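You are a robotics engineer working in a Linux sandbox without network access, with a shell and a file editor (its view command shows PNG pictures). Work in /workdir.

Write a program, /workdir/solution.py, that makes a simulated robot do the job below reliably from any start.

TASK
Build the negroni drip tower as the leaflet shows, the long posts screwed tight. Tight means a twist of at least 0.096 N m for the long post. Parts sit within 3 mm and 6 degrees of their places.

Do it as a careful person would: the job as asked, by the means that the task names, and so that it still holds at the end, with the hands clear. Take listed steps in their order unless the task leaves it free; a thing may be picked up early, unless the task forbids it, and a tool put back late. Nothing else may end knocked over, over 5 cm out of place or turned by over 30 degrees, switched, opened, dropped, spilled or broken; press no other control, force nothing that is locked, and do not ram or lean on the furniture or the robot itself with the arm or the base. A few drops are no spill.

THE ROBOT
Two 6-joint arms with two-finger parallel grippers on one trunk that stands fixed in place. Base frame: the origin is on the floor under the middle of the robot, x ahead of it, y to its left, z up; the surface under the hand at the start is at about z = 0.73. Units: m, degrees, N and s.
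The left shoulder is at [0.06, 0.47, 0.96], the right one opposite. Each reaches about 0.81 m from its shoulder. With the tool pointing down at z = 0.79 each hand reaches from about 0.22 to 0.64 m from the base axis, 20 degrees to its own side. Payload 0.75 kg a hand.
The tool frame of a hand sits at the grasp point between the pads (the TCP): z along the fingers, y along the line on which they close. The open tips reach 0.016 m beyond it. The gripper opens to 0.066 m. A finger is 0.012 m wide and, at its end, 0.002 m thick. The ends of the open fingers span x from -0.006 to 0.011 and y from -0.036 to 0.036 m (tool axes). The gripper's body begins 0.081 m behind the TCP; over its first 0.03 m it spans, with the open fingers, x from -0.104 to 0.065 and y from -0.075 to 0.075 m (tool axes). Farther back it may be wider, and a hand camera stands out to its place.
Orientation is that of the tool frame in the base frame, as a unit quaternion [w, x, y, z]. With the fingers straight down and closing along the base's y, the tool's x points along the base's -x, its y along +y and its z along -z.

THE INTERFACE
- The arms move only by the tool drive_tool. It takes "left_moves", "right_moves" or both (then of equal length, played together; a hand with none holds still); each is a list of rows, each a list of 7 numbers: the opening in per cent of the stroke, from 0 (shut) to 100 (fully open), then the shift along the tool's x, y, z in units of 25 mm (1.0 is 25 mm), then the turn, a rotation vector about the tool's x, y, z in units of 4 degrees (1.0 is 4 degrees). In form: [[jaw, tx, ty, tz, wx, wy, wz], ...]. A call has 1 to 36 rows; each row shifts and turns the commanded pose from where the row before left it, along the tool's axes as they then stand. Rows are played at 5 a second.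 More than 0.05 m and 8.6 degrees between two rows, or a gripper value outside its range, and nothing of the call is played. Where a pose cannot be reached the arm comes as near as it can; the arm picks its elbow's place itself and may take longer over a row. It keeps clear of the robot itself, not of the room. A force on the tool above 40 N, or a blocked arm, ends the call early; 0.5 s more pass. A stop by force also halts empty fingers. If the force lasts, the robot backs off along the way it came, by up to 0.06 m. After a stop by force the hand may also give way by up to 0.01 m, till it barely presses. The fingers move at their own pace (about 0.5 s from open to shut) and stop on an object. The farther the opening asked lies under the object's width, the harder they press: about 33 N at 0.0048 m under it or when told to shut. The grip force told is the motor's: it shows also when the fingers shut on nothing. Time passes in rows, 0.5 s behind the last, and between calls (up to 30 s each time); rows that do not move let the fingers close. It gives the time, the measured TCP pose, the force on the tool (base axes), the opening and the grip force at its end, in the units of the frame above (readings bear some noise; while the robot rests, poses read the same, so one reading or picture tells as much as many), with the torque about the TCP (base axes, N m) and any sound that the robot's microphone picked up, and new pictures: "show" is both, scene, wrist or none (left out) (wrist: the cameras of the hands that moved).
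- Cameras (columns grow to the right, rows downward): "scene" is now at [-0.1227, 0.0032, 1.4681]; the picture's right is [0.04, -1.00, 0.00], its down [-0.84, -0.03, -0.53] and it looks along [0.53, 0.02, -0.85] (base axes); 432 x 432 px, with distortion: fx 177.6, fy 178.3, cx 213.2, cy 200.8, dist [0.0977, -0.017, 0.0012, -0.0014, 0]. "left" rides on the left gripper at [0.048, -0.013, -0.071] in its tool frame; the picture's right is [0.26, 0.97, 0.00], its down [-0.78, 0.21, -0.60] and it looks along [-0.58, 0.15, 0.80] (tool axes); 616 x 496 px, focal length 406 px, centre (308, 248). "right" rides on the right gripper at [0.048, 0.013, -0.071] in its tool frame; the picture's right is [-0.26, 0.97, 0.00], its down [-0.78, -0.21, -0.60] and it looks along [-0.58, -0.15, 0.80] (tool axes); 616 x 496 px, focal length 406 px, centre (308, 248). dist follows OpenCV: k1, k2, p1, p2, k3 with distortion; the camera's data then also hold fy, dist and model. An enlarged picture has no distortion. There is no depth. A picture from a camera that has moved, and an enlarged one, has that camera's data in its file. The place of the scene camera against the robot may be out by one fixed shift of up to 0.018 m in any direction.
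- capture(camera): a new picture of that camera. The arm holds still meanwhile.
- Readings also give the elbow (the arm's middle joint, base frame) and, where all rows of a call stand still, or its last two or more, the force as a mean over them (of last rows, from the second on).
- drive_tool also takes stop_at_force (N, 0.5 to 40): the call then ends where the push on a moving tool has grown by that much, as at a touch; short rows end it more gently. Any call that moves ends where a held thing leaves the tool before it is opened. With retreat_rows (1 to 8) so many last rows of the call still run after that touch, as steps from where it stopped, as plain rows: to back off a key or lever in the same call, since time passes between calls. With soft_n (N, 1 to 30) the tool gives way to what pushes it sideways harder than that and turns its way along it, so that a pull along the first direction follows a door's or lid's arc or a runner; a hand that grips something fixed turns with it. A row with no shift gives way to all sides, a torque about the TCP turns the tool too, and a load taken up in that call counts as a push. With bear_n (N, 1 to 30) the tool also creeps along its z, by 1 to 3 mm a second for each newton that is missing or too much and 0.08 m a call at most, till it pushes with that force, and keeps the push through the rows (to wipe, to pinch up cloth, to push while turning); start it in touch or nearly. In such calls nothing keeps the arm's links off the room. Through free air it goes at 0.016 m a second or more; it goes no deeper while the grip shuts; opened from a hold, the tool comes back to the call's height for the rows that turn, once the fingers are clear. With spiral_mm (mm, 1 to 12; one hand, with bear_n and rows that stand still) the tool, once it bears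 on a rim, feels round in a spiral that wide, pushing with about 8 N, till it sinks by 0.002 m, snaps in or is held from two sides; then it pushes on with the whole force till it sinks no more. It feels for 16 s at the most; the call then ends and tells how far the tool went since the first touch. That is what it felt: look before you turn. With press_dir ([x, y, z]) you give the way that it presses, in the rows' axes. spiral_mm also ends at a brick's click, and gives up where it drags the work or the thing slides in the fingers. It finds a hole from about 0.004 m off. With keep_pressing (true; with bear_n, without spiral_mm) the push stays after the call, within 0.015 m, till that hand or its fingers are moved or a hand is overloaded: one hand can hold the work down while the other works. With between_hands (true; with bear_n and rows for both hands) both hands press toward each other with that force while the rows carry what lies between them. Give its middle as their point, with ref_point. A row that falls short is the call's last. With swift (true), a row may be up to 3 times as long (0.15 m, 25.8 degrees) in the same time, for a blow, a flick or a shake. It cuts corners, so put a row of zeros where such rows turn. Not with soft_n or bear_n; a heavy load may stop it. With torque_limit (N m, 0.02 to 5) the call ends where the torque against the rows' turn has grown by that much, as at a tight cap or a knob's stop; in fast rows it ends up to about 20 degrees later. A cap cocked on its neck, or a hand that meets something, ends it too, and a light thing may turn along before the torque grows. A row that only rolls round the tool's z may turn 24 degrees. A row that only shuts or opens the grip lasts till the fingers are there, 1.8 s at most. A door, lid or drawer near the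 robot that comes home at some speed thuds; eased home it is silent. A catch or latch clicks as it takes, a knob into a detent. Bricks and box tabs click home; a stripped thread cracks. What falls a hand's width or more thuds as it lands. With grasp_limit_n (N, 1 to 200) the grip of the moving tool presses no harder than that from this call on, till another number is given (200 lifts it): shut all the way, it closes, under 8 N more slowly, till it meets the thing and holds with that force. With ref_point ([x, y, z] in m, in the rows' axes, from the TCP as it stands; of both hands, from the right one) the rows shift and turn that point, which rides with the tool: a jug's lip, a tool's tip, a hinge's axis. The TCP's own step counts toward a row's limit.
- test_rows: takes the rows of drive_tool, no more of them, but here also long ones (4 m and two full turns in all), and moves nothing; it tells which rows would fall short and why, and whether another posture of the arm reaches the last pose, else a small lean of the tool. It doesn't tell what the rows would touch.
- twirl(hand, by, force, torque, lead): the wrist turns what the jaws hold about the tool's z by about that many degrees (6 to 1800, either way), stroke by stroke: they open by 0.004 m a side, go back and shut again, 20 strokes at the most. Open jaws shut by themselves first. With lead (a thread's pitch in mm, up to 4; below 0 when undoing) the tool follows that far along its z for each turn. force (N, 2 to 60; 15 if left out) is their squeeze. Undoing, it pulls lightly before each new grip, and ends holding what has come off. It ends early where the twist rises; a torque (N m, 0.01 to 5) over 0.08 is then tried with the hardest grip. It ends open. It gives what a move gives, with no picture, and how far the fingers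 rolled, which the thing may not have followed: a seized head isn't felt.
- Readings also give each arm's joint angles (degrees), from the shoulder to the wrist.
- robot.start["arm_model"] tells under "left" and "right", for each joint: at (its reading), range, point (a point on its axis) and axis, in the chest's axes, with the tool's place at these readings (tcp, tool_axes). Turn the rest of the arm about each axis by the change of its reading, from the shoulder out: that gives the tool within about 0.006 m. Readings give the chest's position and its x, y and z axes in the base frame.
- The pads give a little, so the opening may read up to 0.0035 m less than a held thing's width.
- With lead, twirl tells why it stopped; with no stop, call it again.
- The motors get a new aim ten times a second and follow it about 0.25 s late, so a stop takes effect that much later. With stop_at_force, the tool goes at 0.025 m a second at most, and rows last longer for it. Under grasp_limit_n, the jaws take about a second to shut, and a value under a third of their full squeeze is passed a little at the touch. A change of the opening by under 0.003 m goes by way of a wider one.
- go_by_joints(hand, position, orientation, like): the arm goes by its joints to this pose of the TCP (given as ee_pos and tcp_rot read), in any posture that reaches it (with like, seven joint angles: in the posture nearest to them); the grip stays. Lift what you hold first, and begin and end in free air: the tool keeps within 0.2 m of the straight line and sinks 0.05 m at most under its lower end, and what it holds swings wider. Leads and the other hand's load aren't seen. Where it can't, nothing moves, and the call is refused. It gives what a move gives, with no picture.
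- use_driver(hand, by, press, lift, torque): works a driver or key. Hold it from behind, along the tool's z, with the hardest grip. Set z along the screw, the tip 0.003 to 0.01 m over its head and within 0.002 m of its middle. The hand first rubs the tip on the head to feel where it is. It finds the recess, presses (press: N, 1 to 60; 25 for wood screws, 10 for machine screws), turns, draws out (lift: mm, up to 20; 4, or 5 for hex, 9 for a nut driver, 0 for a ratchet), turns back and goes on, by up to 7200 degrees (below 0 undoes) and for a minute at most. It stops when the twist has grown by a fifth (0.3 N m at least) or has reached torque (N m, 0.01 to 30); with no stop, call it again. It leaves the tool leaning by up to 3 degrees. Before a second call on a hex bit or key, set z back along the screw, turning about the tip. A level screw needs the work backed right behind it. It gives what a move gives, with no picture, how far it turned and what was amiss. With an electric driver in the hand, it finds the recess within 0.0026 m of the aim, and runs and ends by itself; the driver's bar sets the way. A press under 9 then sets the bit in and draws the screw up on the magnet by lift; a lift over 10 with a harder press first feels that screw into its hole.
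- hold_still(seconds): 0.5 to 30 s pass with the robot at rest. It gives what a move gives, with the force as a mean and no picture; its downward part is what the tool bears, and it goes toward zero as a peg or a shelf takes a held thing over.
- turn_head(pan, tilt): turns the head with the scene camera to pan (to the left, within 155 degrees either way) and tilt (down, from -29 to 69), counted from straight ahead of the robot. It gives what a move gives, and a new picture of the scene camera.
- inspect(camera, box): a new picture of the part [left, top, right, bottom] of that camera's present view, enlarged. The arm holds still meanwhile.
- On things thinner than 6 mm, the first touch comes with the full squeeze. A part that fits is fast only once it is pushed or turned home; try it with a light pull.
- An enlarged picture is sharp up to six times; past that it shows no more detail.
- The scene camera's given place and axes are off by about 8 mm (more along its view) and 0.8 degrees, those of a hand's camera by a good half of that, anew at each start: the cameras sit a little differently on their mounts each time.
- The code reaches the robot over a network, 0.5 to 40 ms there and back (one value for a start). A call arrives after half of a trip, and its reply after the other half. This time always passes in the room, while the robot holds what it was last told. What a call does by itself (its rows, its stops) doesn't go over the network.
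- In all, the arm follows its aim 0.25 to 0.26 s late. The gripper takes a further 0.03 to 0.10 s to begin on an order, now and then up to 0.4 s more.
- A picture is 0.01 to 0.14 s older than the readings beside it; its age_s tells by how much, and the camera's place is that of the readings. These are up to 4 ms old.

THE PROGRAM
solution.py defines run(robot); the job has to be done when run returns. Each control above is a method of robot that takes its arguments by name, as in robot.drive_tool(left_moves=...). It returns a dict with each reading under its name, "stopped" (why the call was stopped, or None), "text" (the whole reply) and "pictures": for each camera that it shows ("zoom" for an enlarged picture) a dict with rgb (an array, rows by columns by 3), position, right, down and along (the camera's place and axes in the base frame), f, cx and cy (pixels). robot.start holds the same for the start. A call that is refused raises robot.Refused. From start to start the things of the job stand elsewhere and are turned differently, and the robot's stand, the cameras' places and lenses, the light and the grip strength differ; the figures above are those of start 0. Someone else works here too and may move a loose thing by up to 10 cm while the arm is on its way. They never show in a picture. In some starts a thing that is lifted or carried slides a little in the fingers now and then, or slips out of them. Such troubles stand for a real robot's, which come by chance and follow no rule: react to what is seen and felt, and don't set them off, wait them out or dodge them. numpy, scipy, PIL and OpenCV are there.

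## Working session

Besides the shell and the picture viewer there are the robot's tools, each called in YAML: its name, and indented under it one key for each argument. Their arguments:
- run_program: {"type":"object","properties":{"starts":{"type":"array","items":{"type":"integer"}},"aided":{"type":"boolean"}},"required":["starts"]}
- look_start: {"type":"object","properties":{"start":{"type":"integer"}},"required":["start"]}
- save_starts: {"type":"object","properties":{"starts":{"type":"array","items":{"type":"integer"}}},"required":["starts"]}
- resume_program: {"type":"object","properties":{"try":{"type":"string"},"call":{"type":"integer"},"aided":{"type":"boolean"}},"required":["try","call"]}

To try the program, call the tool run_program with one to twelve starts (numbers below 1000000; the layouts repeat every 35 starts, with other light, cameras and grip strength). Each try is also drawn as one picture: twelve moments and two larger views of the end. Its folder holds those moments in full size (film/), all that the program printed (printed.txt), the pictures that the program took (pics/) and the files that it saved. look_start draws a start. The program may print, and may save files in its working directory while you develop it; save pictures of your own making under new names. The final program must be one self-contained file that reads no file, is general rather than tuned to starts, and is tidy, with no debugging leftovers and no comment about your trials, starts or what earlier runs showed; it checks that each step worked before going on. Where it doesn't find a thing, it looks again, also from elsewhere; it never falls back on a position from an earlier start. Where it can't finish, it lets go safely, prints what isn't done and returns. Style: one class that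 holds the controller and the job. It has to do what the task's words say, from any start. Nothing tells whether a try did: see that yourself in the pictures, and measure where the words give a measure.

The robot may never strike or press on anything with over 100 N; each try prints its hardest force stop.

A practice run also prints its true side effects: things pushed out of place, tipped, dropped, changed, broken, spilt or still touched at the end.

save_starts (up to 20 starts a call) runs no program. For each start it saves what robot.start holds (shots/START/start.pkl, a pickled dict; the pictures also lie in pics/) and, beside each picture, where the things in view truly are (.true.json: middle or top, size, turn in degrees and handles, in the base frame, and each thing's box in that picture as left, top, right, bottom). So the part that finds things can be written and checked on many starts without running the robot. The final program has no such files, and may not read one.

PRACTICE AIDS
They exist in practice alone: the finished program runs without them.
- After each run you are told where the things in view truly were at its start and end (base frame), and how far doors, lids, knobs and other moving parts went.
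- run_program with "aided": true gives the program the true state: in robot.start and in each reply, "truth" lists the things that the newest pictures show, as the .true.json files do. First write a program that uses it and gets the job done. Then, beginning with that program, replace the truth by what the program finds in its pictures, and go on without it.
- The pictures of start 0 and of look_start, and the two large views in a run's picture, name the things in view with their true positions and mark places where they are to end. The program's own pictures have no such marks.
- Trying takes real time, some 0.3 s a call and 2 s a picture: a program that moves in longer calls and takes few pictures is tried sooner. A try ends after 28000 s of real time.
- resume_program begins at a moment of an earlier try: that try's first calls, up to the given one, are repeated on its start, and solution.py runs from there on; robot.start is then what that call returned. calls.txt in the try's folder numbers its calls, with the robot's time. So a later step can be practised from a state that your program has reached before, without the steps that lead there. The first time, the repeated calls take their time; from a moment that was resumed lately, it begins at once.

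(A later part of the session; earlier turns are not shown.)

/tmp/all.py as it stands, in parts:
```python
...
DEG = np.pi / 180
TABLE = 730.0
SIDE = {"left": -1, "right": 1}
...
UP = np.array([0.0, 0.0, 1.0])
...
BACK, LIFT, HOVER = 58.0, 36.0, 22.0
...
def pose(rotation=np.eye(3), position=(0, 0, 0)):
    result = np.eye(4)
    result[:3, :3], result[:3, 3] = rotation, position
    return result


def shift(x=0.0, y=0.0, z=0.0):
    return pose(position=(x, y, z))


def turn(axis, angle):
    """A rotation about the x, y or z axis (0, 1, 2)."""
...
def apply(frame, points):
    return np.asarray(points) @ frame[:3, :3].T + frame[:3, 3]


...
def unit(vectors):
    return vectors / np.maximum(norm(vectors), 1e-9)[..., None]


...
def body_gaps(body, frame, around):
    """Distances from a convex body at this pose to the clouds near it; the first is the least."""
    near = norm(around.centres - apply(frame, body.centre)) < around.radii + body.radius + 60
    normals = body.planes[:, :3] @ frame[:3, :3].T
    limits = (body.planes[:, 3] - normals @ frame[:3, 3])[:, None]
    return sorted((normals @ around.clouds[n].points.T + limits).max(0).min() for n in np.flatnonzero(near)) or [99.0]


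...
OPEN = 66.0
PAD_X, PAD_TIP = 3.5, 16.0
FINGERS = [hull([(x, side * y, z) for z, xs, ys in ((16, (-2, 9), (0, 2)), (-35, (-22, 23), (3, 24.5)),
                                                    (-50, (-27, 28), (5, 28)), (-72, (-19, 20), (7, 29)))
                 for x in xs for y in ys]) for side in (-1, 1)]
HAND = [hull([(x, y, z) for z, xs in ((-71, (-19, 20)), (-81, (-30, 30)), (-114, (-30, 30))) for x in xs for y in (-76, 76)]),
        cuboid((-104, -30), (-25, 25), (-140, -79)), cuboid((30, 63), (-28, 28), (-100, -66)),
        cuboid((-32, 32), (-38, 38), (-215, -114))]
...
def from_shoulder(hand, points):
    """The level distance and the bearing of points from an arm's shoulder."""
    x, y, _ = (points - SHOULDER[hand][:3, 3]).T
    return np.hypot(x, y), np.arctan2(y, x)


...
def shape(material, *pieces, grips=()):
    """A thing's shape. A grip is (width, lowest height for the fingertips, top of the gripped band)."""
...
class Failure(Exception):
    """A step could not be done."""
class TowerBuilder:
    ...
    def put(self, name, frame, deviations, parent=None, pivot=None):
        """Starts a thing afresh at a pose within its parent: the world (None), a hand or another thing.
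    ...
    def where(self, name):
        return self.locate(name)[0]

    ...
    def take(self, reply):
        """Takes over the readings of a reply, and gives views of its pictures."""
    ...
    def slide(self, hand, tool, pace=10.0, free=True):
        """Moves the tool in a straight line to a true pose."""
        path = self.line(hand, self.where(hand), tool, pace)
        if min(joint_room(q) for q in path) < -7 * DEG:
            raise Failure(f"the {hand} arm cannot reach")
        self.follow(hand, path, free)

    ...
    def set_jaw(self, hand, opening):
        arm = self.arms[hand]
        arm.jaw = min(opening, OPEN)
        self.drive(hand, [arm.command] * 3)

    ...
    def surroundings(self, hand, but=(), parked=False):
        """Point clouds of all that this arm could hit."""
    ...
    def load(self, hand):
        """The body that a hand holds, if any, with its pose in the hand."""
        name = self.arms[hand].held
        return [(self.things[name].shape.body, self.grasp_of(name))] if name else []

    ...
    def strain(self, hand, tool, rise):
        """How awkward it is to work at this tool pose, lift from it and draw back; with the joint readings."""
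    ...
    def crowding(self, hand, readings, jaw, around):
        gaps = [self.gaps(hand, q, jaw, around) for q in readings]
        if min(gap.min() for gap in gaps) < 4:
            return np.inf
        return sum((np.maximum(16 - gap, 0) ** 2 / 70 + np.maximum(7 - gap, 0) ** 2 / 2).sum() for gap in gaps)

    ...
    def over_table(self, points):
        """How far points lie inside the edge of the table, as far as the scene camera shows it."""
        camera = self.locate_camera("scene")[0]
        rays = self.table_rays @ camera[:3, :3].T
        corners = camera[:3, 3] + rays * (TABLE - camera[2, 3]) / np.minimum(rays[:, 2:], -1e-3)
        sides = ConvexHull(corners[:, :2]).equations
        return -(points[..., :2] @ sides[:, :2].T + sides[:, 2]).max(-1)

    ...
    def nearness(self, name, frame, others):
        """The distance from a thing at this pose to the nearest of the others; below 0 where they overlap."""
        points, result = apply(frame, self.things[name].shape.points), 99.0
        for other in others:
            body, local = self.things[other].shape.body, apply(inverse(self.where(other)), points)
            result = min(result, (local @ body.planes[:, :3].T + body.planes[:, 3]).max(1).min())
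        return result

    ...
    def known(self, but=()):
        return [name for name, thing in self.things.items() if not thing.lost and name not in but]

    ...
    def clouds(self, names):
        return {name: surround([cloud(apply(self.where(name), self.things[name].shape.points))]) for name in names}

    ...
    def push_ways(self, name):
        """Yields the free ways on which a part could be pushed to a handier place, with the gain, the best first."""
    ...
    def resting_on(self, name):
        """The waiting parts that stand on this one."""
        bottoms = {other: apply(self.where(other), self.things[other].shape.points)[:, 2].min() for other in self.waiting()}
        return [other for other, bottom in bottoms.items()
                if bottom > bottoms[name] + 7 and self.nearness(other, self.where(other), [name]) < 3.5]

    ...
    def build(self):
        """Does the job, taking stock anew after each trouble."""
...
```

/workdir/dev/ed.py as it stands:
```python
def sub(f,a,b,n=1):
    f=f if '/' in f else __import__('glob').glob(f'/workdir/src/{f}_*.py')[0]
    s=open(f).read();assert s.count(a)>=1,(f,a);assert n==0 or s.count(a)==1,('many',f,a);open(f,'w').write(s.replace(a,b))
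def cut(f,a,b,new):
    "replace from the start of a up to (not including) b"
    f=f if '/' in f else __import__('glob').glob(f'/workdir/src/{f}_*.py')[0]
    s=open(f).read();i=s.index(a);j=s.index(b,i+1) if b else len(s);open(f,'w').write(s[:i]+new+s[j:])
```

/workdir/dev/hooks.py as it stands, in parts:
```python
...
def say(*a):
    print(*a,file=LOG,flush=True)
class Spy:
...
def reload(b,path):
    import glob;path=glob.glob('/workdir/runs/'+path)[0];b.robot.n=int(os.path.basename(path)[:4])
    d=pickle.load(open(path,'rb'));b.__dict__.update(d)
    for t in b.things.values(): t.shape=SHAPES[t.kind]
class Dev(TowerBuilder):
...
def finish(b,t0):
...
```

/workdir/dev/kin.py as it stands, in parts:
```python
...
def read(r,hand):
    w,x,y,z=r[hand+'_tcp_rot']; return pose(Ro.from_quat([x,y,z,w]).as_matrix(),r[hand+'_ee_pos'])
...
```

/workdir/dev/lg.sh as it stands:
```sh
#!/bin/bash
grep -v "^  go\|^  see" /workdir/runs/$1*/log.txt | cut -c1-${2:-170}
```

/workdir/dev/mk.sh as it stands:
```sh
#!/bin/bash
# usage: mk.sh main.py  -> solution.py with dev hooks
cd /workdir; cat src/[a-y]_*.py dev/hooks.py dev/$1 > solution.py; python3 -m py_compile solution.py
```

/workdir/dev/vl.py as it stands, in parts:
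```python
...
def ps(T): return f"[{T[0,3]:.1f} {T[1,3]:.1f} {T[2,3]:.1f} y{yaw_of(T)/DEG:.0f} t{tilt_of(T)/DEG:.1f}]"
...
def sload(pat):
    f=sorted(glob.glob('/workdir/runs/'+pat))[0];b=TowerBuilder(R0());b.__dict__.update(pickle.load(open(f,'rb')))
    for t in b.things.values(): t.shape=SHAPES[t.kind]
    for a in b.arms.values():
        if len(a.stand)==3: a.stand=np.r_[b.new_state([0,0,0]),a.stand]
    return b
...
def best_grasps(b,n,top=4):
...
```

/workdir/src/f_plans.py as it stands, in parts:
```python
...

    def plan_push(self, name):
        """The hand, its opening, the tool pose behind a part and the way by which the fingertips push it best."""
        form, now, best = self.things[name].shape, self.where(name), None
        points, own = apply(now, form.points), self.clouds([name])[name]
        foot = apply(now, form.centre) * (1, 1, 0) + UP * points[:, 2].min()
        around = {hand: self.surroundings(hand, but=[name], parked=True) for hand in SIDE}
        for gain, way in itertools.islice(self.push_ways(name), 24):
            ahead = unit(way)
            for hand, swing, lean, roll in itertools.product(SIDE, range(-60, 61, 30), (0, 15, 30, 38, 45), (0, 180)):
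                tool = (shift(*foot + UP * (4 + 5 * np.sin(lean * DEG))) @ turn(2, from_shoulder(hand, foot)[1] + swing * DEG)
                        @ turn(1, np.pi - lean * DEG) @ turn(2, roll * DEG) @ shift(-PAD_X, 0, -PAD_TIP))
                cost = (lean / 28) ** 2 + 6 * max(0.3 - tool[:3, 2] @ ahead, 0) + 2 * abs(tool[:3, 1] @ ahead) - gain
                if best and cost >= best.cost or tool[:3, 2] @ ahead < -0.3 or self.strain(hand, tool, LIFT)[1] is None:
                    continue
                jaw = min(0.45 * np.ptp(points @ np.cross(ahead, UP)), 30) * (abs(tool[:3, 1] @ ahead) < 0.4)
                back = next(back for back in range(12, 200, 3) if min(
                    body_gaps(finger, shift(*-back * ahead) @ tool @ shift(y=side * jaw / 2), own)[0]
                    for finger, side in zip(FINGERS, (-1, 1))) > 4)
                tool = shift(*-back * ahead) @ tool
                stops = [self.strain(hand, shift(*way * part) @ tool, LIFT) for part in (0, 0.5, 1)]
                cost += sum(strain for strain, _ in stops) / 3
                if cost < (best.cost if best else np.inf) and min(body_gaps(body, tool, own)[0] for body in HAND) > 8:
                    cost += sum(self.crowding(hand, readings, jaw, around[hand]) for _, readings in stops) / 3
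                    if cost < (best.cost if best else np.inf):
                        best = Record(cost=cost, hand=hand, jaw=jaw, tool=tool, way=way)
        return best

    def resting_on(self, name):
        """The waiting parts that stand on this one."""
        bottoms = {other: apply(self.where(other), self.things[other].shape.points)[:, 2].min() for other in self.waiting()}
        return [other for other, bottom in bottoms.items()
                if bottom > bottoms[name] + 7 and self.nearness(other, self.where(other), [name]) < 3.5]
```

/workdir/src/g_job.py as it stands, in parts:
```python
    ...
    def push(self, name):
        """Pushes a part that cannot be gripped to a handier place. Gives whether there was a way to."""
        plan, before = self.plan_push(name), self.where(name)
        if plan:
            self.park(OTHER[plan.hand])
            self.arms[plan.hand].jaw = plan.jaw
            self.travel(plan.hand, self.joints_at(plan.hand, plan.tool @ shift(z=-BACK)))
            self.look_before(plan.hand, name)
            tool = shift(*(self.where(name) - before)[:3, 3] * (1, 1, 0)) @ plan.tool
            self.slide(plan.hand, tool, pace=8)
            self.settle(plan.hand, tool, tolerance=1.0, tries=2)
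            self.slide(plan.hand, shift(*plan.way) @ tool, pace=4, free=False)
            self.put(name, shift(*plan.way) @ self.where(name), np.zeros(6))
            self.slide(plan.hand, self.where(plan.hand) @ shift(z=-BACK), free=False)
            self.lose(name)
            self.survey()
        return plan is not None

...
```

```bash
cd /workdir && export OMP_NUM_THREADS=1 && cat > /tmp/t1.py <<'E'
exec(open('/workdir/dev/vl.py').read())
b=sload('033_start9/st/0631_install.pkl');n='finial 2';print(ps(b.where(n)),b.where(n)[:3,2],ps(b.where('base')))
best_grasps(b,n)
foot=apply(b.where(n),b.things[n].shape.centre)*(1,1,0)+UP*TABLE
R=[]
for hand in SIDE:
  ar=b.surroundings(hand,but=[n],parked=True)
  for swing,lean,roll in itertools.product(range(-180,180,15),(0,10,20,30,40,50),range(0,360,30)):
    tool=(shift(*foot + UP * (4 + 5 * np.sin(lean * DEG))) @ turn(2, from_shoulder(hand, foot)[1] + swing * DEG) @ turn(1, np.pi - lean * DEG) @ turn(2, roll * DEG) @ shift(-PAD_X, 0, -PAD_TIP))
    s,r=b.strain(hand,tool,LIFT)
    if r:
        c=b.crowding(hand,r,10,ar)
        if c<np.inf: R.append((round(s+c,1),hand,swing,lean,roll,np.round(r[0]/DEG)))
for r in sorted(R,key=lambda r:r[0])[:25]: print(r)
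print(len(R))
E
python3 /tmp/t1.py
```

```text
[230.7 -71.3 739.0 y148 t91.6] [-0.86  0.51 -0.03] [340.1 30.3 730.0 y98 t0.2]
   17.9 right (-120, 0, 0, 0) [  54.   35.  112.   60.   33. -150.] [-2.  7. 16.] 33 [(-5, 1, 'table'), (3, 2, 'plate')]
   19.0 right (120, 0, 0, 0) [ 53.  36. 112.  59.  33.  29.] [-2.  7. 16.] 33 [(-5, 0, 'table'), (0, 4, 'plate')]
   26.6 right (-105, 0, 0, 0) [  62.   37.  101.   20.   41. -103.] [-5.  8.  8.] 33 [(-1, 2, 'plate'), (1, 0, 'table')]
   26.5 right (105, 0, 0, 0) [ 61.  37. 101.  20.  41.  76.] [-8. 10.  5.] 33 [(-8, 4, 'plate'), (-2, 2, 'plate')]
(np.float64(6.8), 'right', 75, 40, 270, array([ 49.,  41., 103.,  54.,  51., 136.]))
(np.float64(7.1), 'right', 60, 40, 120, array([ 49.,  38., 110.,  66.,  41., -14.]))
(np.float64(7.2), 'right', 60, 50, 0, array([  46.,   41.,  111.,   76.,   49., -146.]))
(np.float64(8.0), 'right', 60, 40, 150, array([ 49.,  38., 111.,  67.,  41.,  15.]))
(np.float64(8.6), 'right', 60, 40, 180, array([ 49.,  38., 111.,  67.,  41.,  45.]))
(np.float64(8.8), 'right', 75, 50, 270, array([ 46.,  46., 101.,  61.,  58., 127.]))
(np.float64(9.0), 'right', 75, 40, 240, array([ 49.,  42., 103.,  54.,  51., 105.]))
(np.float64(9.7), 'right', 60, 50, 30, array([  46.,   42.,  111.,   76.,   49., -115.]))
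(np.float64(10.3), 'right', 60, 30, 120, array([ 54.,  36., 109.,  52.,  35.,   2.]))
(np.float64(10.3), 'right', 60, 30, 330, array([  54.,   35.,  110.,   53.,   35., -148.]))
(np.float64(10.9), 'right', 75, 20, 330, array([  59.,   36.,  103.,   31.,   40., -138.]))
(np.float64(11.2), 'right', 75, 40, 210, array([ 49.,  42., 102.,  54.,  51.,  75.]))
(np.float64(12.5), 'right', 60, 40, 330, array([  50.,   38.,  111.,   67.,   41., -164.]))
(np.float64(13.7), 'right', 60, 50, 120, array([ 45.,  42., 110.,  75.,  49., -26.]))
(np.float64(14.4), 'right', 75, 50, 240, array([ 46.,  46., 101.,  61.,  59.,  97.]))
(np.float64(14.6), 'right', 60, 50, 240, array([ 46.,  42., 112.,  76.,  49.,  93.]))
(np.float64(15.0), 'right', 90, 20, 270, array([ 58.,  38.,  99.,  27.,  47., 151.]))
(np.float64(15.2), 'right', 75, 50, 300, array([ 46.,  45., 101.,  61.,  59., 158.]))
(np.float64(17.2), 'right', 60, 40, 30, array([  50.,   38.,  111.,   66.,   41., -104.]))
(np.float64(17.2), 'right', 75, 30, 240, array([ 53.,  38., 104.,  44.,  44., 116.]))
(np.float64(19.0), 'right', 60, 40, 210, array([ 49.,  38., 112.,  67.,  41.,  75.]))
21
```

```bash
cd /workdir && export OMP_NUM_THREADS=1 && python3 - <<'E'
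exec(open('dev/ed.py').read())
cut('f','    def plan_push(self, name):','    def resting_on(',
'''    def stances(self, name, around):
        """The easiest ways for the fingertips to get down to where a part lies: each a cost, a hand and its tool pose."""
        form, now, result = self.things[name].shape, self.where(name), []
        foot = apply(now, form.centre) * (1, 1, 0) + UP * apply(now, form.points)[:, 2].min()
        for hand, swing, lean, roll in itertools.product(SIDE, range(-90, 91, 15), (0, 15, 30, 40, 50), range(0, 360, 15)):
            tool = (shift(*foot + UP * (4 + 5 * np.sin(lean * DEG))) @ turn(2, from_shoulder(hand, foot)[1] + swing * DEG)
                    @ turn(1, np.pi - lean * DEG) @ turn(2, roll * DEG) @ shift(-PAD_X, 0, -PAD_TIP))
            cost, readings = self.strain(hand, tool, LIFT) if abs(tool[2, 1]) < 0.2 and (lean or not swing) else (0, None)
            if readings:
                result.append((cost + (lean / 28) ** 2 + self.crowding(hand, readings, 20, around[hand]), hand, tool))
        return sorted((stance for stance in result if stance[0] < np.inf), key=lambda stance: stance[0])[:60]

    def plan_push(self, name):
        """The best way to shift a part along the table, either pinched anyhow or with the fingertips behind it."""
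        points, own = apply(self.where(name), self.things[name].shape.points), self.clouds([name])[name]
        around, best = {hand: self.surroundings(hand, but=[name], parked=True) for hand in SIDE}, Record(cost=np.inf)

        def room(tool, jaw):
            fingers = [body_gaps(finger, tool @ shift(y=side * jaw / 2), own)[0] for finger, side in zip(FINGERS, (-1, 1))]
            return min(*fingers, *(body_gaps(body, tool, own)[0] - 4 for body in HAND))

        for (gain, way), (cost, hand, tool), pinch in itertools.product(
                list(self.push_ways(name))[:24], self.stances(name, around), (True, False)):
            ahead, across = unit(way), tool[:3, 1]
            cost += -gain + (3 * abs(across @ self.where(name)[:3, 2]) if pinch
                             else 2 + 6 * max(0.3 - tool[:3, 2] @ ahead, 0) + 2 * abs(across @ ahead))
            if cost >= best.cost or not pinch and tool[:3, 2] @ ahead < -0.3:
                continue
            jaw = min(0.45 * np.ptp(points @ np.cross(ahead, UP)), 30) * (abs(across @ ahead) < 0.4)
            starts = ([(tool, jaw) for jaw in range(26, 67, 8)] if pinch
                      else [(shift(*-back * ahead) @ tool, jaw) for back in range(12, 130, 4)])
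            tool, jaw = next((start for start in starts if room(*start) > 4), (None, None))
            for part in (0, 0.5, 1):
                strain, readings = (np.inf, None) if tool is None else self.strain(hand, shift(*way * part) @ tool, LIFT)
                cost += (strain + self.crowding(hand, readings, jaw, around[hand])) / 3 if readings and cost < best.cost else np.inf
            if cost < best.cost:
                best = Record(cost=cost, hand=hand, jaw=jaw, tool=tool, way=way, pinch=pinch)
        return best if best.cost < np.inf else None

''')
sub('g','''            self.slide(plan.hand, shift(*plan.way) @ tool, pace=4, free=False)
            self.put(name, shift(*plan.way) @ self.where(name), np.zeros(6))
''','''            self.set_jaw(plan.hand, 0 if plan.pinch else plan.jaw)
            self.slide(plan.hand, shift(*plan.way + 2 * plan.pinch * UP) @ tool, pace=4, free=False)
            self.put(name, shift(*plan.way) @ self.where(name), np.zeros(6))
            self.set_jaw(plan.hand, plan.jaw)
''')
E
cat > /tmp/t1.py <<'E'
exec(open('/workdir/dev/vl.py').read())
b=sload('033_start9/st/0631_install.pkl');n='finial 2';print(ps(b.where(n)),ps(b.where('base')))
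t=time.time();p=b.plan_push(n);print(time.time()-t, p and (p.cost,p.hand,p.jaw,ps(p.tool),p.way,p.pinch))
E
python3 /tmp/t1.py; dev/lg.sh 033_start9 | tail -40
```

```text
[230.7 -71.3 739.0 y148 t91.6] [340.1 30.3 730.0 y98 t0.2]
4.169707298278809 (np.float64(9.897970116485906), 'right', 34, '[227.6 -74.8 747.1 y129 t140.0]', array([ 77.78, -77.78,   0.  ]), True)
install['pale shelf'] call 536 t=None cpu=191
  held left tilt 10 gap 52.9 cost 1
  lower 555 pale shelf 0.8
  seat 558 pale shelf [340  30 959] err[-12   4   0] t0/0 dyaw-0.4
install['finial 1'] call 558 t=1317.9 cpu=193
  held right tilt 35 gap 16.8 cost 20
  slid 585 finial 1 [0.2 -2.1 25.2 y-75 t144.6]
  lower 587 finial 1 -0.4
  seat 590 finial 1 [351 -35 977] err[-10   5   0] t0/0
install['finial 2'] call 590 t=1385.7 cpu=199
  CALL 597 drive_tool | stopped in row 7 (right hand): the held thing left the tool; the commanded pose is now the measured one | right joints allow a turn about the tool
!! call 597 pick['finial 2'] Failure the right arm was stopped: stopped in row 7 (right hand): the held thing left the tool; the commanded pose is now the measured one ['
withdraw[] call 597 t=1405.2 cpu=201
work[] call 603 t=1420.1 cpu=202
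  find_all 614 missing []
!! call 616 examine['finial 2'] Failure there is no free place to look from ['examine', 'look_at', 'visit']
withdraw[] call 616 t=1430.9 cpu=205
work[] call 620 t=1441.6 cpu=205
  find_all 631 missing []
  find_all 631 missing []
scan[] call 631 t=None cpu=206
relocate['finial 2'] call 631 t=None cpu=208
install['finial 2'] call 631 t=None cpu=248
relocate['finial 2'] call 631 t=None cpu=249
!! call 631 install['finial 2'] Failure there is no way to bring the finial 2 to its place ['install']
withdraw[] call 631 t=None cpu=288
work[] call 632 t=1474.5 cpu=288
  find_all 643 missing []
  find_all 643 missing []
scan[] call 643 t=None cpu=290
relocate['finial 2'] call 643 t=None cpu=291
install['finial 2'] call 643 t=None cpu=330
relocate['finial 2'] call 643 t=None cpu=331
!! call 643 install['finial 2'] Failure there is no way to bring the finial 2 to its place ['install']
withdraw[] call 643 t=None cpu=368
left off [ 1.06 -0.3  -0.47 -3.33 -0.04 -2.04] stand [0.22 0.68] [-12.28   2.18   0.49] mount [-0.22 -0.17 -0.11] [ 5.84  4.62 -9.36]
right off [ 0.22  0.27  0.32 -0.43  2.57  0.39] stand [-0.07 -0.07] [-2.1   3.05  2.88] mount [0.32 0.54 0.5 ] [ 2.15  0.33 -2.17]
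scene [-0.34  0.88 -0.52] [-4.74  6.14  8.51]
END calls 644 pics 197 cpu 368 wall 1246 undone ['finial 2', 'valve', 'reservoir', 'lid']
OFF ['long post[-1  5  8] t1 y0(old)', 'finial[  14 -128 -234] t0 y0', 'valve[ 586  -21 -216] t0 y-10', 'reservoir[ 428  166 -250] t54 y0', 'lid[ 435 -174 -298] t0 y0']
```

```bash
cd /workdir && cat > dev/r1.py <<'E'
RESUME={1420.1:'033_start9/st/0603_work.pkl'}
def run(robot):
    b=Dev(Spy(robot));t0=time.time()
    reload(b,RESUME[min(RESUME,key=lambda t:abs(t-robot.start['time_s']))]);b.take(robot.start)
    try: b.build()
    except Exception: say(traceback.format_exc());print(traceback.format_exc()[-400:])
    finish(b,t0)
E
cat > dev/j2.py <<'E'
MOST_TROUBLES=14
class Clumsy(Dev):
    def grip(s,name,hand):
        super().grip(name,hand)
        s.fuse=int(s.dice.integers(3,42)) if name not in s.dropped and s.dice.random()<.3 else None
        s.dropped.append(name)
    def drive(s,hand,commands,**k):
        a=s.arms[hand]
        if a.held and s.fuse is not None and not k:
            if s.fuse<len(commands)-1:
                n,s.fuse=s.fuse,None
                if n: super().drive(hand,commands[:n])
                say('!! DROP',a.held,ps(s.where(a.held)));a.jaw=min(a.width+7,OPEN);super().drive(hand,commands[n:n+2]);s.set_jaw(hand,0)
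                raise Failure('injected drop')
            s.fuse-=len(commands)
        return super().drive(hand,commands,**k)
def run(robot):
    b=Clumsy(Spy(robot));t0=time.time();b.dice=np.random.default_rng(int(abs(robot.start['left_ee_pos'][0]*1e5+robot.start['right_ee_pos'][1]*1e4)));b.dropped=[];b.fuse=None
    try: b.build()
    except Exception: say(traceback.format_exc());print(traceback.format_exc()[-400:])
    finish(b,t0)
E
dev/lg.sh 033_start10 | grep -n "call\|!!" | tail -32; dev/lg.sh 030_start2 | grep "call\|!!" | tail -32
```

```text
77:!! call 465 pick['spreader'] Failure the spreader is not where it was ['pick', 'grip', 'miss']
78:withdraw[] call 465 t=1103.4 cpu=131
79:work[] call 470 t=1116.6 cpu=132
83:scan[] call 483 t=1127.1 cpu=134
84:install['spreader'] call 483 t=1127.1 cpu=137
89:install['short post 1'] call 506 t=1170.3 cpu=139
93:install['short post 2'] call 533 t=1226.8 cpu=141
98:install['pale shelf'] call 558 t=1271.0 cpu=143
103:install['finial 1'] call 582 t=1317.8 cpu=146
106:!! call 595 install['finial 1'] Failure the right arm was stopped: stopped in row 18 (right hand): the held thing left the tool; the commanded pose is now the measured on
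107:withdraw[] call 595 t=1350.1 cpu=147
108:work[] call 599 t=1360.7 cpu=147
111:scan[] call 610 t=None cpu=150
130:!! call 652 work[] Failure not found: finial 1 ['work', 'survey']
131:withdraw[] call 652 t=1504.4 cpu=166
132:work[] call 656 t=1512.2 cpu=166
135:scan[] call 667 t=None cpu=168
144:relocate['finial 1'] call 694 t=1599.2 cpu=182
145:install['finial 1'] call 694 t=1599.2 cpu=212
146:relocate['finial 1'] call 694 t=1599.2 cpu=213
147:relocate['reservoir'] call 694 t=1599.2 cpu=241
150:relocate['finial 1'] call 709 t=1653.9 cpu=244
151:!! call 709 install['finial 1'] Failure there is no way to bring the finial 1 to its place ['install']
152:withdraw[] call 709 t=1653.9 cpu=272
153:work[] call 713 t=1692.8 cpu=272
156:scan[] call 724 t=None cpu=274
157:relocate['finial 1'] call 724 t=None cpu=275
158:install['finial 1'] call 724 t=None cpu=302
159:relocate['finial 1'] call 724 t=None cpu=304
160:!! call 724 install['finial 1'] Failure there is no way to bring the finial 1 to its place ['install']
161:withdraw[] call 724 t=None cpu=333
165:END calls 725 pics 235 cpu 333 wall 1314 undone ['finial 1', 'finial 2', 'valve', 'reservoir', 'lid']
work[] call 0 t=0.0 cpu=0
scan[] call 73 t=241.8 cpu=61
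relocate['basket'] call 81 t=276.9 cpu=66
drag[] call 102 t=328.0 cpu=68
install['long post 1'] call 120 t=373.2 cpu=73
screw_in['long post 1'] call 157 t=446.3 cpu=75
install['long post 2'] call 232 t=551.4 cpu=76
screw_in['long post 2'] call 254 t=599.0 cpu=78
install['flask'] call 327 t=688.8 cpu=78
install['funnel'] call 354 t=743.3 cpu=80
install['dark shelf'] call 374 t=784.0 cpu=82
install['chamber'] call 403 t=841.8 cpu=84
install['basket'] call 427 t=894.0 cpu=88
install['spreader'] call 454 t=948.4 cpu=90
relocate['reservoir'] call 454 t=948.4 cpu=90
!! call 485 install['spreader'] Failure the right arm was stopped: stopped in row 31 (right hand): the held thing left the tool; the commanded pose is now the measured on
withdraw[] call 485 t=1009.6 cpu=93
work[] call 490 t=1021.4 cpu=93
scan[] call 503 t=1033.1 cpu=95
!! call 552 work[] Failure not found: spreader ['work', 'survey']
withdraw[] call 552 t=1215.9 cpu=108
work[] call 556 t=1224.2 cpu=108
scan[] call 570 t=1237.2 cpu=110
!! call 623 work[] Failure not found: spreader ['work', 'survey']
withdraw[] call 623 t=1432.0 cpu=122
work[] call 627 t=1440.1 cpu=122
scan[] call 641 t=1454.2 cpu=124
!! call 697 work[] Failure not found: spreader ['work', 'survey']
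withdraw[] call 697 t=1667.9 cpu=137
END calls 701 pics 204 cpu 137 wall 1376 undone ['spreader', 'short post 1', 'short post 2', 'pale shelf', 'finial 1', 'finial 2', 'valve', 'reservoir', 'lid']
```

```bash
cd /workdir && sed -i "1s/.*/RESUME={1420.1:'033_start9\/st\/0603_work.pkl',1360.7:'033_start10\/st\/0599_work.pkl',1021.4:'030_start2\/st\/0490_work.pkl'}/" dev/r1.py && python3 - <<'E'
import pickle,glob
for f in ['033_start9/st/0603_work.pkl','030_start2/st/0490_work.pkl']:
    d=pickle.load(open('/workdir/runs/'+f,'rb'));print(d.keys(),vars(d['things']['spreader']).keys(),vars(d['arms']['left']).keys())
E
dev/mk.sh r1.py; ls runs | tail -12
```

```text
dict_keys(['random', 'mean', 'covariance', 'arms', 'scene', 'table_rays', 'site', 'label_side', 'calibrated', 'things']) dict_keys(['kind', 'index', 'frame', 'parent', 'lost', 'hints', 'tight', 'reseated']) dict_keys(['offsets', 'stand', 'mount', 'jitter', 'exact', 'held', 'width', 'jaw', 'bias', 'way', 'read', 'q', 'gap', 'squeeze', 'force', 'torque', 'command'])
dict_keys(['random', 'mean', 'covariance', 'arms', 'scene', 'table_rays', 'site', 'label_side', 'calibrated', 'things']) dict_keys(['kind', 'index', 'frame', 'parent', 'lost', 'hints', 'tight', 'reseated']) dict_keys(['offsets', 'stand', 'mount', 'jitter', 'exact', 'held', 'width', 'jaw', 'bias', 'way', 'read', 'q', 'gap', 'squeeze', 'force', 'torque', 'command'])
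030_start0
030_start1
030_start2
030_start4
030_start5
030_start6
031_start6
032_start6
033_start10
033_start7
033_start8
033_start9
```

resume_program:
  try: "033_start9"
  call: 603
  aided: true

```text
start 9: the program ran to its end; ended at 1726 s after 141 calls; force stops 0; side effects: none; picture: runs/034_start9/film.png
truly, at the start (base frame, m): tower base middle [0.383, 0.005, 0.743], turned -82.0 degrees; short post middle [0.588, 0.213, 0.801], turned -72.0 degrees; finial middle [0.268, -0.067, 0.743], turned -25.0 degrees; short post middle [0.606, 0.156, 0.801], turned -72.0 degrees; finial middle [0.229, -0.071, 0.743], turned 24.0 degrees; dark shelf middle [0.348, 0.228, 0.749], turned -89.0 degrees; pale shelf middle [0.448, 0.23, 0.749], turned -89.0 degrees; flask middle [0.375, -0.169, 0.763], turned 85.0 degrees; copper funnel middle [0.537, -0.065, 0.746], turned 37.0 degrees; infusion chamber middle [0.387, -0.276, 0.758], turned -26.0 degrees; peel basket middle [0.279, -0.183, 0.748], turned -7.0 degrees; drip spreader middle [0.342, -0.498, 0.737], turned 58.0 degrees; drip valve middle [0.34, -0.404, 0.746], turned 124.0 degrees; reservoir middle [0.576, -0.375, 0.755], turned 154.0 degrees; reservoir lid middle [0.24, -0.429, 0.743], turned -31.0 degrees; long post middle [0.551, 0.327, 0.815], turned 108.0 degrees
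truly, at the end (base frame, m): tower base middle [0.352, 0.026, 0.743], turned -82.0 degrees; short post middle [0.361, -0.04, 0.927], turned -120.0 degrees; finial middle [0.361, -0.039, 0.977], turned -78.0 degrees; short post middle [0.343, 0.091, 0.927], turned -97.0 degrees; finial middle [0.343, 0.09, 0.977], turned -105.0 degrees; dark shelf middle [0.352, 0.026, 0.873], turned -82.0 degrees; pale shelf middle [0.352, 0.026, 0.959], turned -82.0 degrees; flask middle [0.353, 0.026, 0.783], turned 97.0 degrees; copper funnel middle [0.353, 0.026, 0.816], turned 0.0 degrees; infusion chamber middle [0.352, 0.025, 0.886], turned 74.0 degrees; peel basket middle [0.351, 0.025, 0.905], turned -72.0 degrees; drip spreader middle [0.351, 0.025, 0.925], turned -101.0 degrees; drip valve middle [0.347, 0.024, 0.967], turned -82.0 degrees; reservoir middle [0.352, 0.025, 1.004], turned -73.0 degrees; reservoir lid middle [0.352, 0.025, 1.04], turned -170.0 degrees; long post middle [0.361, -0.04, 0.819], turned 117.0 degrees
The tower is built.
```

resume_program:
  try: "033_start10"
  call: 599
  aided: true

```text
start 10: the program ran to its end; ended at 1736 s after 172 calls; force stops 0; side effects: none; picture: runs/035_start10/film.png
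truly, at the start (base frame, m): tower base middle [0.484, -0.021, 0.743], turned -87.0 degrees; short post middle [0.628, 0.235, 0.801], turned -73.0 degrees; finial middle [0.38, -0.037, 0.743], turned 105.0 degrees; short post middle [0.645, 0.178, 0.801], turned -73.0 degrees; finial middle [0.287, -0.034, 0.743], turned 27.0 degrees; dark shelf middle [0.379, 0.242, 0.749], turned -60.0 degrees; pale shelf middle [0.466, 0.292, 0.749], turned -60.0 degrees; flask middle [0.36, -0.136, 0.763], turned 61.0 degrees; copper funnel middle [0.592, -0.023, 0.746], turned -146.0 degrees; infusion chamber middle [0.563, -0.285, 0.765], turned -88.0 degrees; peel basket middle [0.413, -0.478, 0.748], turned -116.0 degrees; drip spreader middle [0.432, -0.221, 0.737], turned -162.0 degrees; drip valve middle [0.285, -0.28, 0.751], turned -118.0 degrees; reservoir middle [0.459, -0.266, 0.76], turned -104.0 degrees; reservoir lid middle [0.302, -0.361, 0.743], turned -63.0 degrees; long post middle [0.593, 0.35, 0.815], turned 107.0 degrees
truly, at the end (base frame, m): tower base middle [0.369, 0.02, 0.743], turned -94.0 degrees; short post middle [0.365, -0.046, 0.927], turned -124.0 degrees; finial middle [0.365, -0.046, 0.977], turned -149.0 degrees; short post middle [0.374, 0.086, 0.927], turned -94.0 degrees; finial middle [0.374, 0.086, 0.977], turned -6.0 degrees; dark shelf middle [0.37, 0.02, 0.873], turned -94.0 degrees; pale shelf middle [0.37, 0.021, 0.959], turned -94.0 degrees; flask middle [0.37, 0.021, 0.783], turned -32.0 degrees; copper funnel middle [0.37, 0.021, 0.816], turned 179.0 degrees; infusion chamber middle [0.37, 0.02, 0.886], turned -30.0 degrees; peel basket middle [0.37, 0.02, 0.905], turned 16.0 degrees; drip spreader middle [0.37, 0.02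, 0.925], turned -68.0 degrees; drip valve middle [0.364, 0.022, 0.967], turned -95.0 degrees; reservoir middle [0.37, 0.021, 1.004], turned -135.0 degrees; reservoir lid middle [0.37, 0.021, 1.04], turned 98.0 degrees; long post middle [0.365, -0.046, 0.819], turned 41.0 degrees
The tower is built.
```

resume_program:
  try: "030_start2"
  call: 490
  aided: true

```text
start 2: the program ran to its end; ended at 1727 s after 272 calls; force stops 0; side effects: none; picture: runs/036_start2/film.png
truly, at the start (base frame, m): tower base middle [0.46, -0.105, 0.743], turned -82.0 degrees; short post middle [0.561, 0.181, 0.801], turned -80.0 degrees; finial middle [0.337, -0.203, 0.743], turned -166.0 degrees; short post middle [0.571, 0.122, 0.801], turned -80.0 degrees; finial middle [0.63, 0.042, 0.743], turned -73.0 degrees; dark shelf middle [0.349, 0.181, 0.749], turned -97.0 degrees; pale shelf middle [0.449, 0.169, 0.749], turned -97.0 degrees; flask middle [0.602, -0.173, 0.763], turned -132.0 degrees; copper funnel middle [0.337, -0.248, 0.746], turned -176.0 degrees; infusion chamber middle [0.438, -0.278, 0.758], turned -9.0 degrees; peel basket middle [0.332, 0.019, 0.748], turned 139.0 degrees; drip spreader middle [0.444, -0.388, 0.737], turned 156.0 degrees; drip valve middle [0.536, -0.58, 0.751], turned 5.0 degrees; reservoir middle [0.442, -0.368, 0.775], turned 46.0 degrees; reservoir lid middle [0.334, -0.342, 0.743], turned 120.0 degrees; long post middle [0.541, 0.299, 0.815], turned 100.0 degrees
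truly, at the end (base frame, m): tower base middle [0.315, -0.028, 0.743], turned -80.0 degrees; short post middle [0.326, -0.093, 0.927], turned -111.0 degrees; finial middle [0.304, 0.036, 0.977], turned 113.0 degrees; short post middle [0.304, 0.037, 0.927], turned -111.0 degrees; finial middle [0.326, -0.093, 0.977], turned -94.0 degrees; dark shelf middle [0.315, -0.028, 0.873], turned -80.0 degrees; pale shelf middle [0.315, -0.028, 0.959], turned -81.0 degrees; flask middle [0.316, -0.028, 0.783], turned -138.0 degrees; copper funnel middle [0.316, -0.028, 0.816], turned -167.0 degrees; infusion chamber middle [0.315, -0.028, 0.886], turned 0.0 degrees; peel basket middle [0.316, -0.028, 0.905], turned 161.0 degrees; drip spreader middle [0.316, -0.028, 0.925], turned -56.0 degrees; drip valve middle [0.649, -0.516, 0.745], turned 5.0 degrees; reservoir middle [0.422, -0.263, 0.76], turned 61.0 degrees; reservoir lid middle [0.334, -0.342, 0.743], turned 120.0 degrees; long post middle [0.326, -0.093, 0.819], turned 34.0 degrees
Not done: valve, reservoir, lid (there is no way to bring the valve to its place)
```

```bash
cd /workdir; for r in 034 035 036; do echo == $r; dev/lg.sh $r 150 | grep -v "^  lower\|^  held\|^left\|^right\|^scene"; done
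```

```text
== 034
work[] call 603 t=1420.1 cpu=1
  find_all 614 missing ['finial 2']
  find_all 614 missing ['finial 2']
scan[2] call 614 t=None cpu=4
  find_all 616 missing []
  ex 618 finial 2 [224 -66 743] err[-12   5   0] t0/0
relocate['finial 2'] call 618 t=1440.7 cpu=11
install['finial 2'] call 618 t=1440.7 cpu=54
relocate['finial 2'] call 618 t=1440.7 cpu=57
push['finial 2'] call 618 t=1440.7 cpu=102
  find_all 638 missing []
  ex 640 finial 2 [ 301 -144  743] err[-13   6   0] t0/0
  find_all 640 missing []
scan[2] call 640 t=1515.3 cpu=111
  slid 653 finial 2 [-1.0 -0.0 21.9 y-15 t152.2]
  seat 667 finial 2 [332  96 977] err[-11   6   0] t0/0
install['valve'] call 667 t=1563.2 cpu=113
  seat 691 valve [342  30 966] err[-5  6 -1] t0/0 dyaw89.8
install['reservoir'] call 691 t=1612.8 cpu=117
  seat 715 reservoir [ 341   30 1004] err[-11   5   0] t0/0
install['lid'] call 715 t=1664.3 cpu=121
  seat 737 lid [ 342   30 1040] err[-10   5   0] t0/0
withdraw[] call 737 t=1710.7 cpu=125
END calls 742 pics 53 cpu 125 wall 339 undone []
OFF ['valve[ 1 -5  0] t0 y-90']
== 035
work[] call 599 t=1360.7 cpu=1
  find_all 610 missing []
  ex 614 finial 1 [ 527 -307  759] err[-6 -3 -8] t88/90
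  find_all 614 missing []
scan[2] call 614 t=1382.1 cpu=11
relocate['finial 1'] call 614 t=1382.1 cpu=11
install['finial 1'] call 614 t=1382.1 cpu=55
relocate['finial 1'] call 614 t=1382.1 cpu=56
push['finial 1'] call 614 t=1382.1 cpu=97
relocate['reservoir'] call 614 t=1382.1 cpu=99
  slid 627 reservoir [2.5 1.6 48.1 y-150 t179.3]
  seat 654 finial 1 [361 -46 977] err[-4  0  0] t0/0
install['finial 2'] call 654 t=1485.9 cpu=106
  seat 683 finial 2 [370  85 977] err[-4 -1  0] t0/0
install['valve'] call 683 t=1544.5 cpu=108
  seat 709 valve [366  19 966] err[ 2 -2 -1] t0/0 dyaw-88.7
install['reservoir'] call 709 t=1605.4 cpu=111
  slid 724 reservoir [-0.3 1.7 52.5 y-89 t159.0]
  seat 737 reservoir [ 366   18 1004] err[-3 -3  0] t0/0
install['lid'] call 737 t=1661.8 cpu=116
  slid 745 lid [-0.0 4.0 32.7 y90 t145.8]
  slid 761 lid [0.1 2.6 32.8 y90 t149.7]
  seat 764 lid [ 366   19 1040] err[-4 -2  0] t0/0
withdraw[] call 764 t=1723.1 cpu=120
END calls 769 pics 53 cpu 120 wall 381 undone []
OFF ['valve[-2 -5  0] t0 y89']
== 036
work[] call 490 t=1021.4 cpu=1
  find_all 501 missing []
  ex 504 spreader [396 -72 744] err[  93  -11 -156] t162/71 LOST
  find_all 504 missing []
  ex 509 spreader [398 -71 744] err[  95  -10 -156] t162/71 LOST
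scan[2] call 509 t=1065.8 cpu=13
  find_all 511 missing []
  ex 524 spreader [310 -56 901] err[7 5 1] t72/71
install['spreader'] call 524 t=1192.8 cpu=93
  seat 545 spreader [322 -23 925] err[6 5 0] t0/0
install['short post 1'] call 545 t=1246.9 cpu=96
  seat 573 short post 1 [333 -88 927] err[7 6 0] t0/0
install['short post 2'] call 573 t=1312.3 cpu=98
  seat 597 short post 2 [311  42 927] err[7 6 0] t0/0
install['pale shelf'] call 597 t=1356.6 cpu=102
  slid 633 pale shelf [-4.4 -0.1 14.2 y-0 t169.9]
  seat 636 pale shelf [322 -24 959] err[7 4 0] t0/0 dyaw1.0
install['finial 1'] call 636 t=1431.1 cpu=108
  slid 657 finial 1 [-5.6 4.2 31.0 y143 t135.7]
  seat 662 finial 1 [334 -90 977] err[8 4 0] t0/0
install['finial 2'] call 662 t=1476.9 cpu=111
  seat 688 finial 2 [311  41 977] err[7 5 0] t0/0
install['valve'] call 688 t=1535.3 cpu=114
  CALL 697 drive_tool | stopped in row 15 (right hand): the held thing left the tool; the commanded pose is now the measured one | right joints allow 
!! call 697 install['valve'] Failure the right arm was stopped: stopped in row 15 (right hand): the held thing left the tool; the commanded pose is no
withdraw[] call 697 t=1556.3 cpu=115
work[] call 701 t=1566.1 cpu=115
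  find_all 712 missing []
  ex 720 valve [ 654 -511  742] err[ 5  5 -3] t93/90 dyaw-16.0
  find_all 720 missing []
scan[2] call 720 t=1619.0 cpu=149
relocate['valve'] call 720 t=1619.0 cpu=149
install['valve'] call 720 t=1619.0 cpu=160
relocate['valve'] call 720 t=1619.0 cpu=160
push['valve'] call 720 t=1619.0 cpu=170
!! call 720 install['valve'] Failure there is no way to bring the valve to its place ['install']
withdraw[] call 720 t=1619.0 cpu=171
work[] call 724 t=1653.8 cpu=171
  find_all 735 missing []
  find_all 735 missing []
scan[2] call 735 t=None cpu=173
relocate['valve'] call 735 t=None cpu=173
install['valve'] call 735 t=None cpu=183
relocate['valve'] call 735 t=None cpu=183
push['valve'] call 735 t=None cpu=193
!! call 735 install['valve'] Failure there is no way to bring the valve to its place ['install']
withdraw[] call 735 t=None cpu=194
work[] call 736 t=1679.3 cpu=194
  find_all 747 missing []
  find_all 747 missing []
scan[2] call 747 t=None cpu=196
relocate['valve'] call 747 t=None cpu=196
install['valve'] call 747 t=None cpu=206
relocate['valve'] call 747 t=None cpu=206
push['valve'] call 747 t=None cpu=215
!! call 747 install['valve'] Failure there is no way to bring the valve to its place ['install']
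withdraw[] call 747 t=None cpu=216
work[] call 748 t=1703.7 cpu=216
  find_all 759 missing []
  find_all 759 missing []
scan[2] call 759 t=None cpu=218
relocate['valve'] call 759 t=None cpu=218
install['valve'] call 759 t=None cpu=227
relocate['valve'] call 759 t=None cpu=227
push['valve'] call 759 t=None cpu=237
!! call 759 install['valve'] Failure there is no way to bring the valve to its place ['install']
withdraw[] call 759 t=None cpu=238
END calls 760 pics 117 cpu 238 wall 652 undone ['valve', 'reservoir', 'lid']
OFF ['valve[ 539  244 -222] t90 y-5', 'reservoir[ 250   65 -244] t0 y0', 'lid[ 313  -36 -298] t0 y0']
```

```bash
cd /workdir && export OMP_NUM_THREADS=1 && ls runs/036_start2/st | tail -22 | tr '\n' ' '; cat > /tmp/t1.py <<'E'
exec(open('/workdir/dev/vl.py').read())
b=sload('036_start2/st/0720_install.pkl');n='valve';print(ps(b.where(n)),b.where(n)[:3,:3].T,ps(b.where('base')),ps(b.where('leaflet')))
print({o:round(b.nearness(n,b.where(n),[o])) for o in b.known(but=[n]) if b.nearness(n,b.where(n),[o])<90})
print(apply(b.where(n),b.things[n].shape.points)[:,2].min(), b.over_table(b.where(n)[:3,3]))
best_grasps(b,n)
print(list(b.push_ways(n))[:5])
around = {hand: b.surroundings(hand, but=[n], parked=True) for hand in SIDE}
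print([(round(c,1),h,ps(t)) for c,h,t in b.stances(n,around)[:6]])
E
python3 /tmp/t1.py; ls runs/036_start2/vw | tail -30 | tr '\n' ' '
```

```text
0720_relocate.pkl 0720_scan.pkl 0720_withdraw.pkl 0724_work.pkl 0735_install.pkl 0735_push.pkl 0735_relocate.pkl 0735_scan.pkl 0735_withdraw.pkl 0736_work.pkl 0747_install.pkl 0747_push.pkl 0747_relocate.pkl 0747_scan.pkl 0747_withdraw.pkl 0748_work.pkl 0759_install.pkl 0759_push.pkl 0759_relocate.pkl 0759_scan.pkl 0759_withdraw.pkl 0760_end.pkl [655.4 -532.9 743.6 y-11 t93.3] [[ 0.22 -0.04 -0.97]
 [-0.97 -0.07 -0.22]
 [-0.06  1.   -0.06]] [321.6 -23.5 729.7 y100 t0.1] [685.1 -356.8 730.5 y-93 t0.2]
{'leaflet': 7, 'long block': 54}
717.0558542465442 206.32580713848108
   15.8 right (90, 0, 0, 0) [-4. 52. 69.  2. 44. 82.] [ 1. 20. 38.] 44.4 [(-2, 0, 'table'), (2, 1, 'leaflet')]
   15.9 right (-90, 0, 0, 0) [ -4.  52.  69.   2.  44. -97.] [ 1. 20. 38.] 44.4 [(-2, 1, 'table'), (2, 0, 'leaflet')]
   3.1 right (90, 0, 0, 0) [-4. 65. 41.  1. 73. 83.] [ 1. 12. 21.] 44.4 [(-1, 1, 'leaflet'), (1, 2, 'leaflet')]
   13.1 right (105, 0, 0, 0) [-10.  55.  64.  23.  50.  62.] [ 1. 20. 34.] 44.4 [(-2, 0, 'table'), (2, 1, 'leaflet')]
[(np.float64(10.671908729352758), array([-95.26, -55.  ,   0.  ])), (np.float64(10.408516526993655), array([-77.78, -77.78,   0.  ])), (np.float64(9.444862482533336), array([-55.  , -95.26,   0.  ])), (np.float64(9.198753798957075), array([-49.5, -49.5,   0. ])), (np.float64(7.684597541048976), array([-60.62, -35.  ,   0.  ]))]
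[]
after0617.pkl after0619.pkl after0621.pkl after0625.pkl after0627.pkl after0629.pkl after0631.pkl after0633.pkl after0636.pkl after0638.pkl after0646.pkl after0648.pkl after0650.pkl after0657.pkl after0659.pkl after0662.pkl after0666.pkl after0674.pkl after0677.pkl after0679.pkl after0683.pkl after0685.pkl after0688.pkl after0691.pkl after0696.pkl after0712.pkl after0714.pkl after0716.pkl after0718.pkl after0720.pkl 
```

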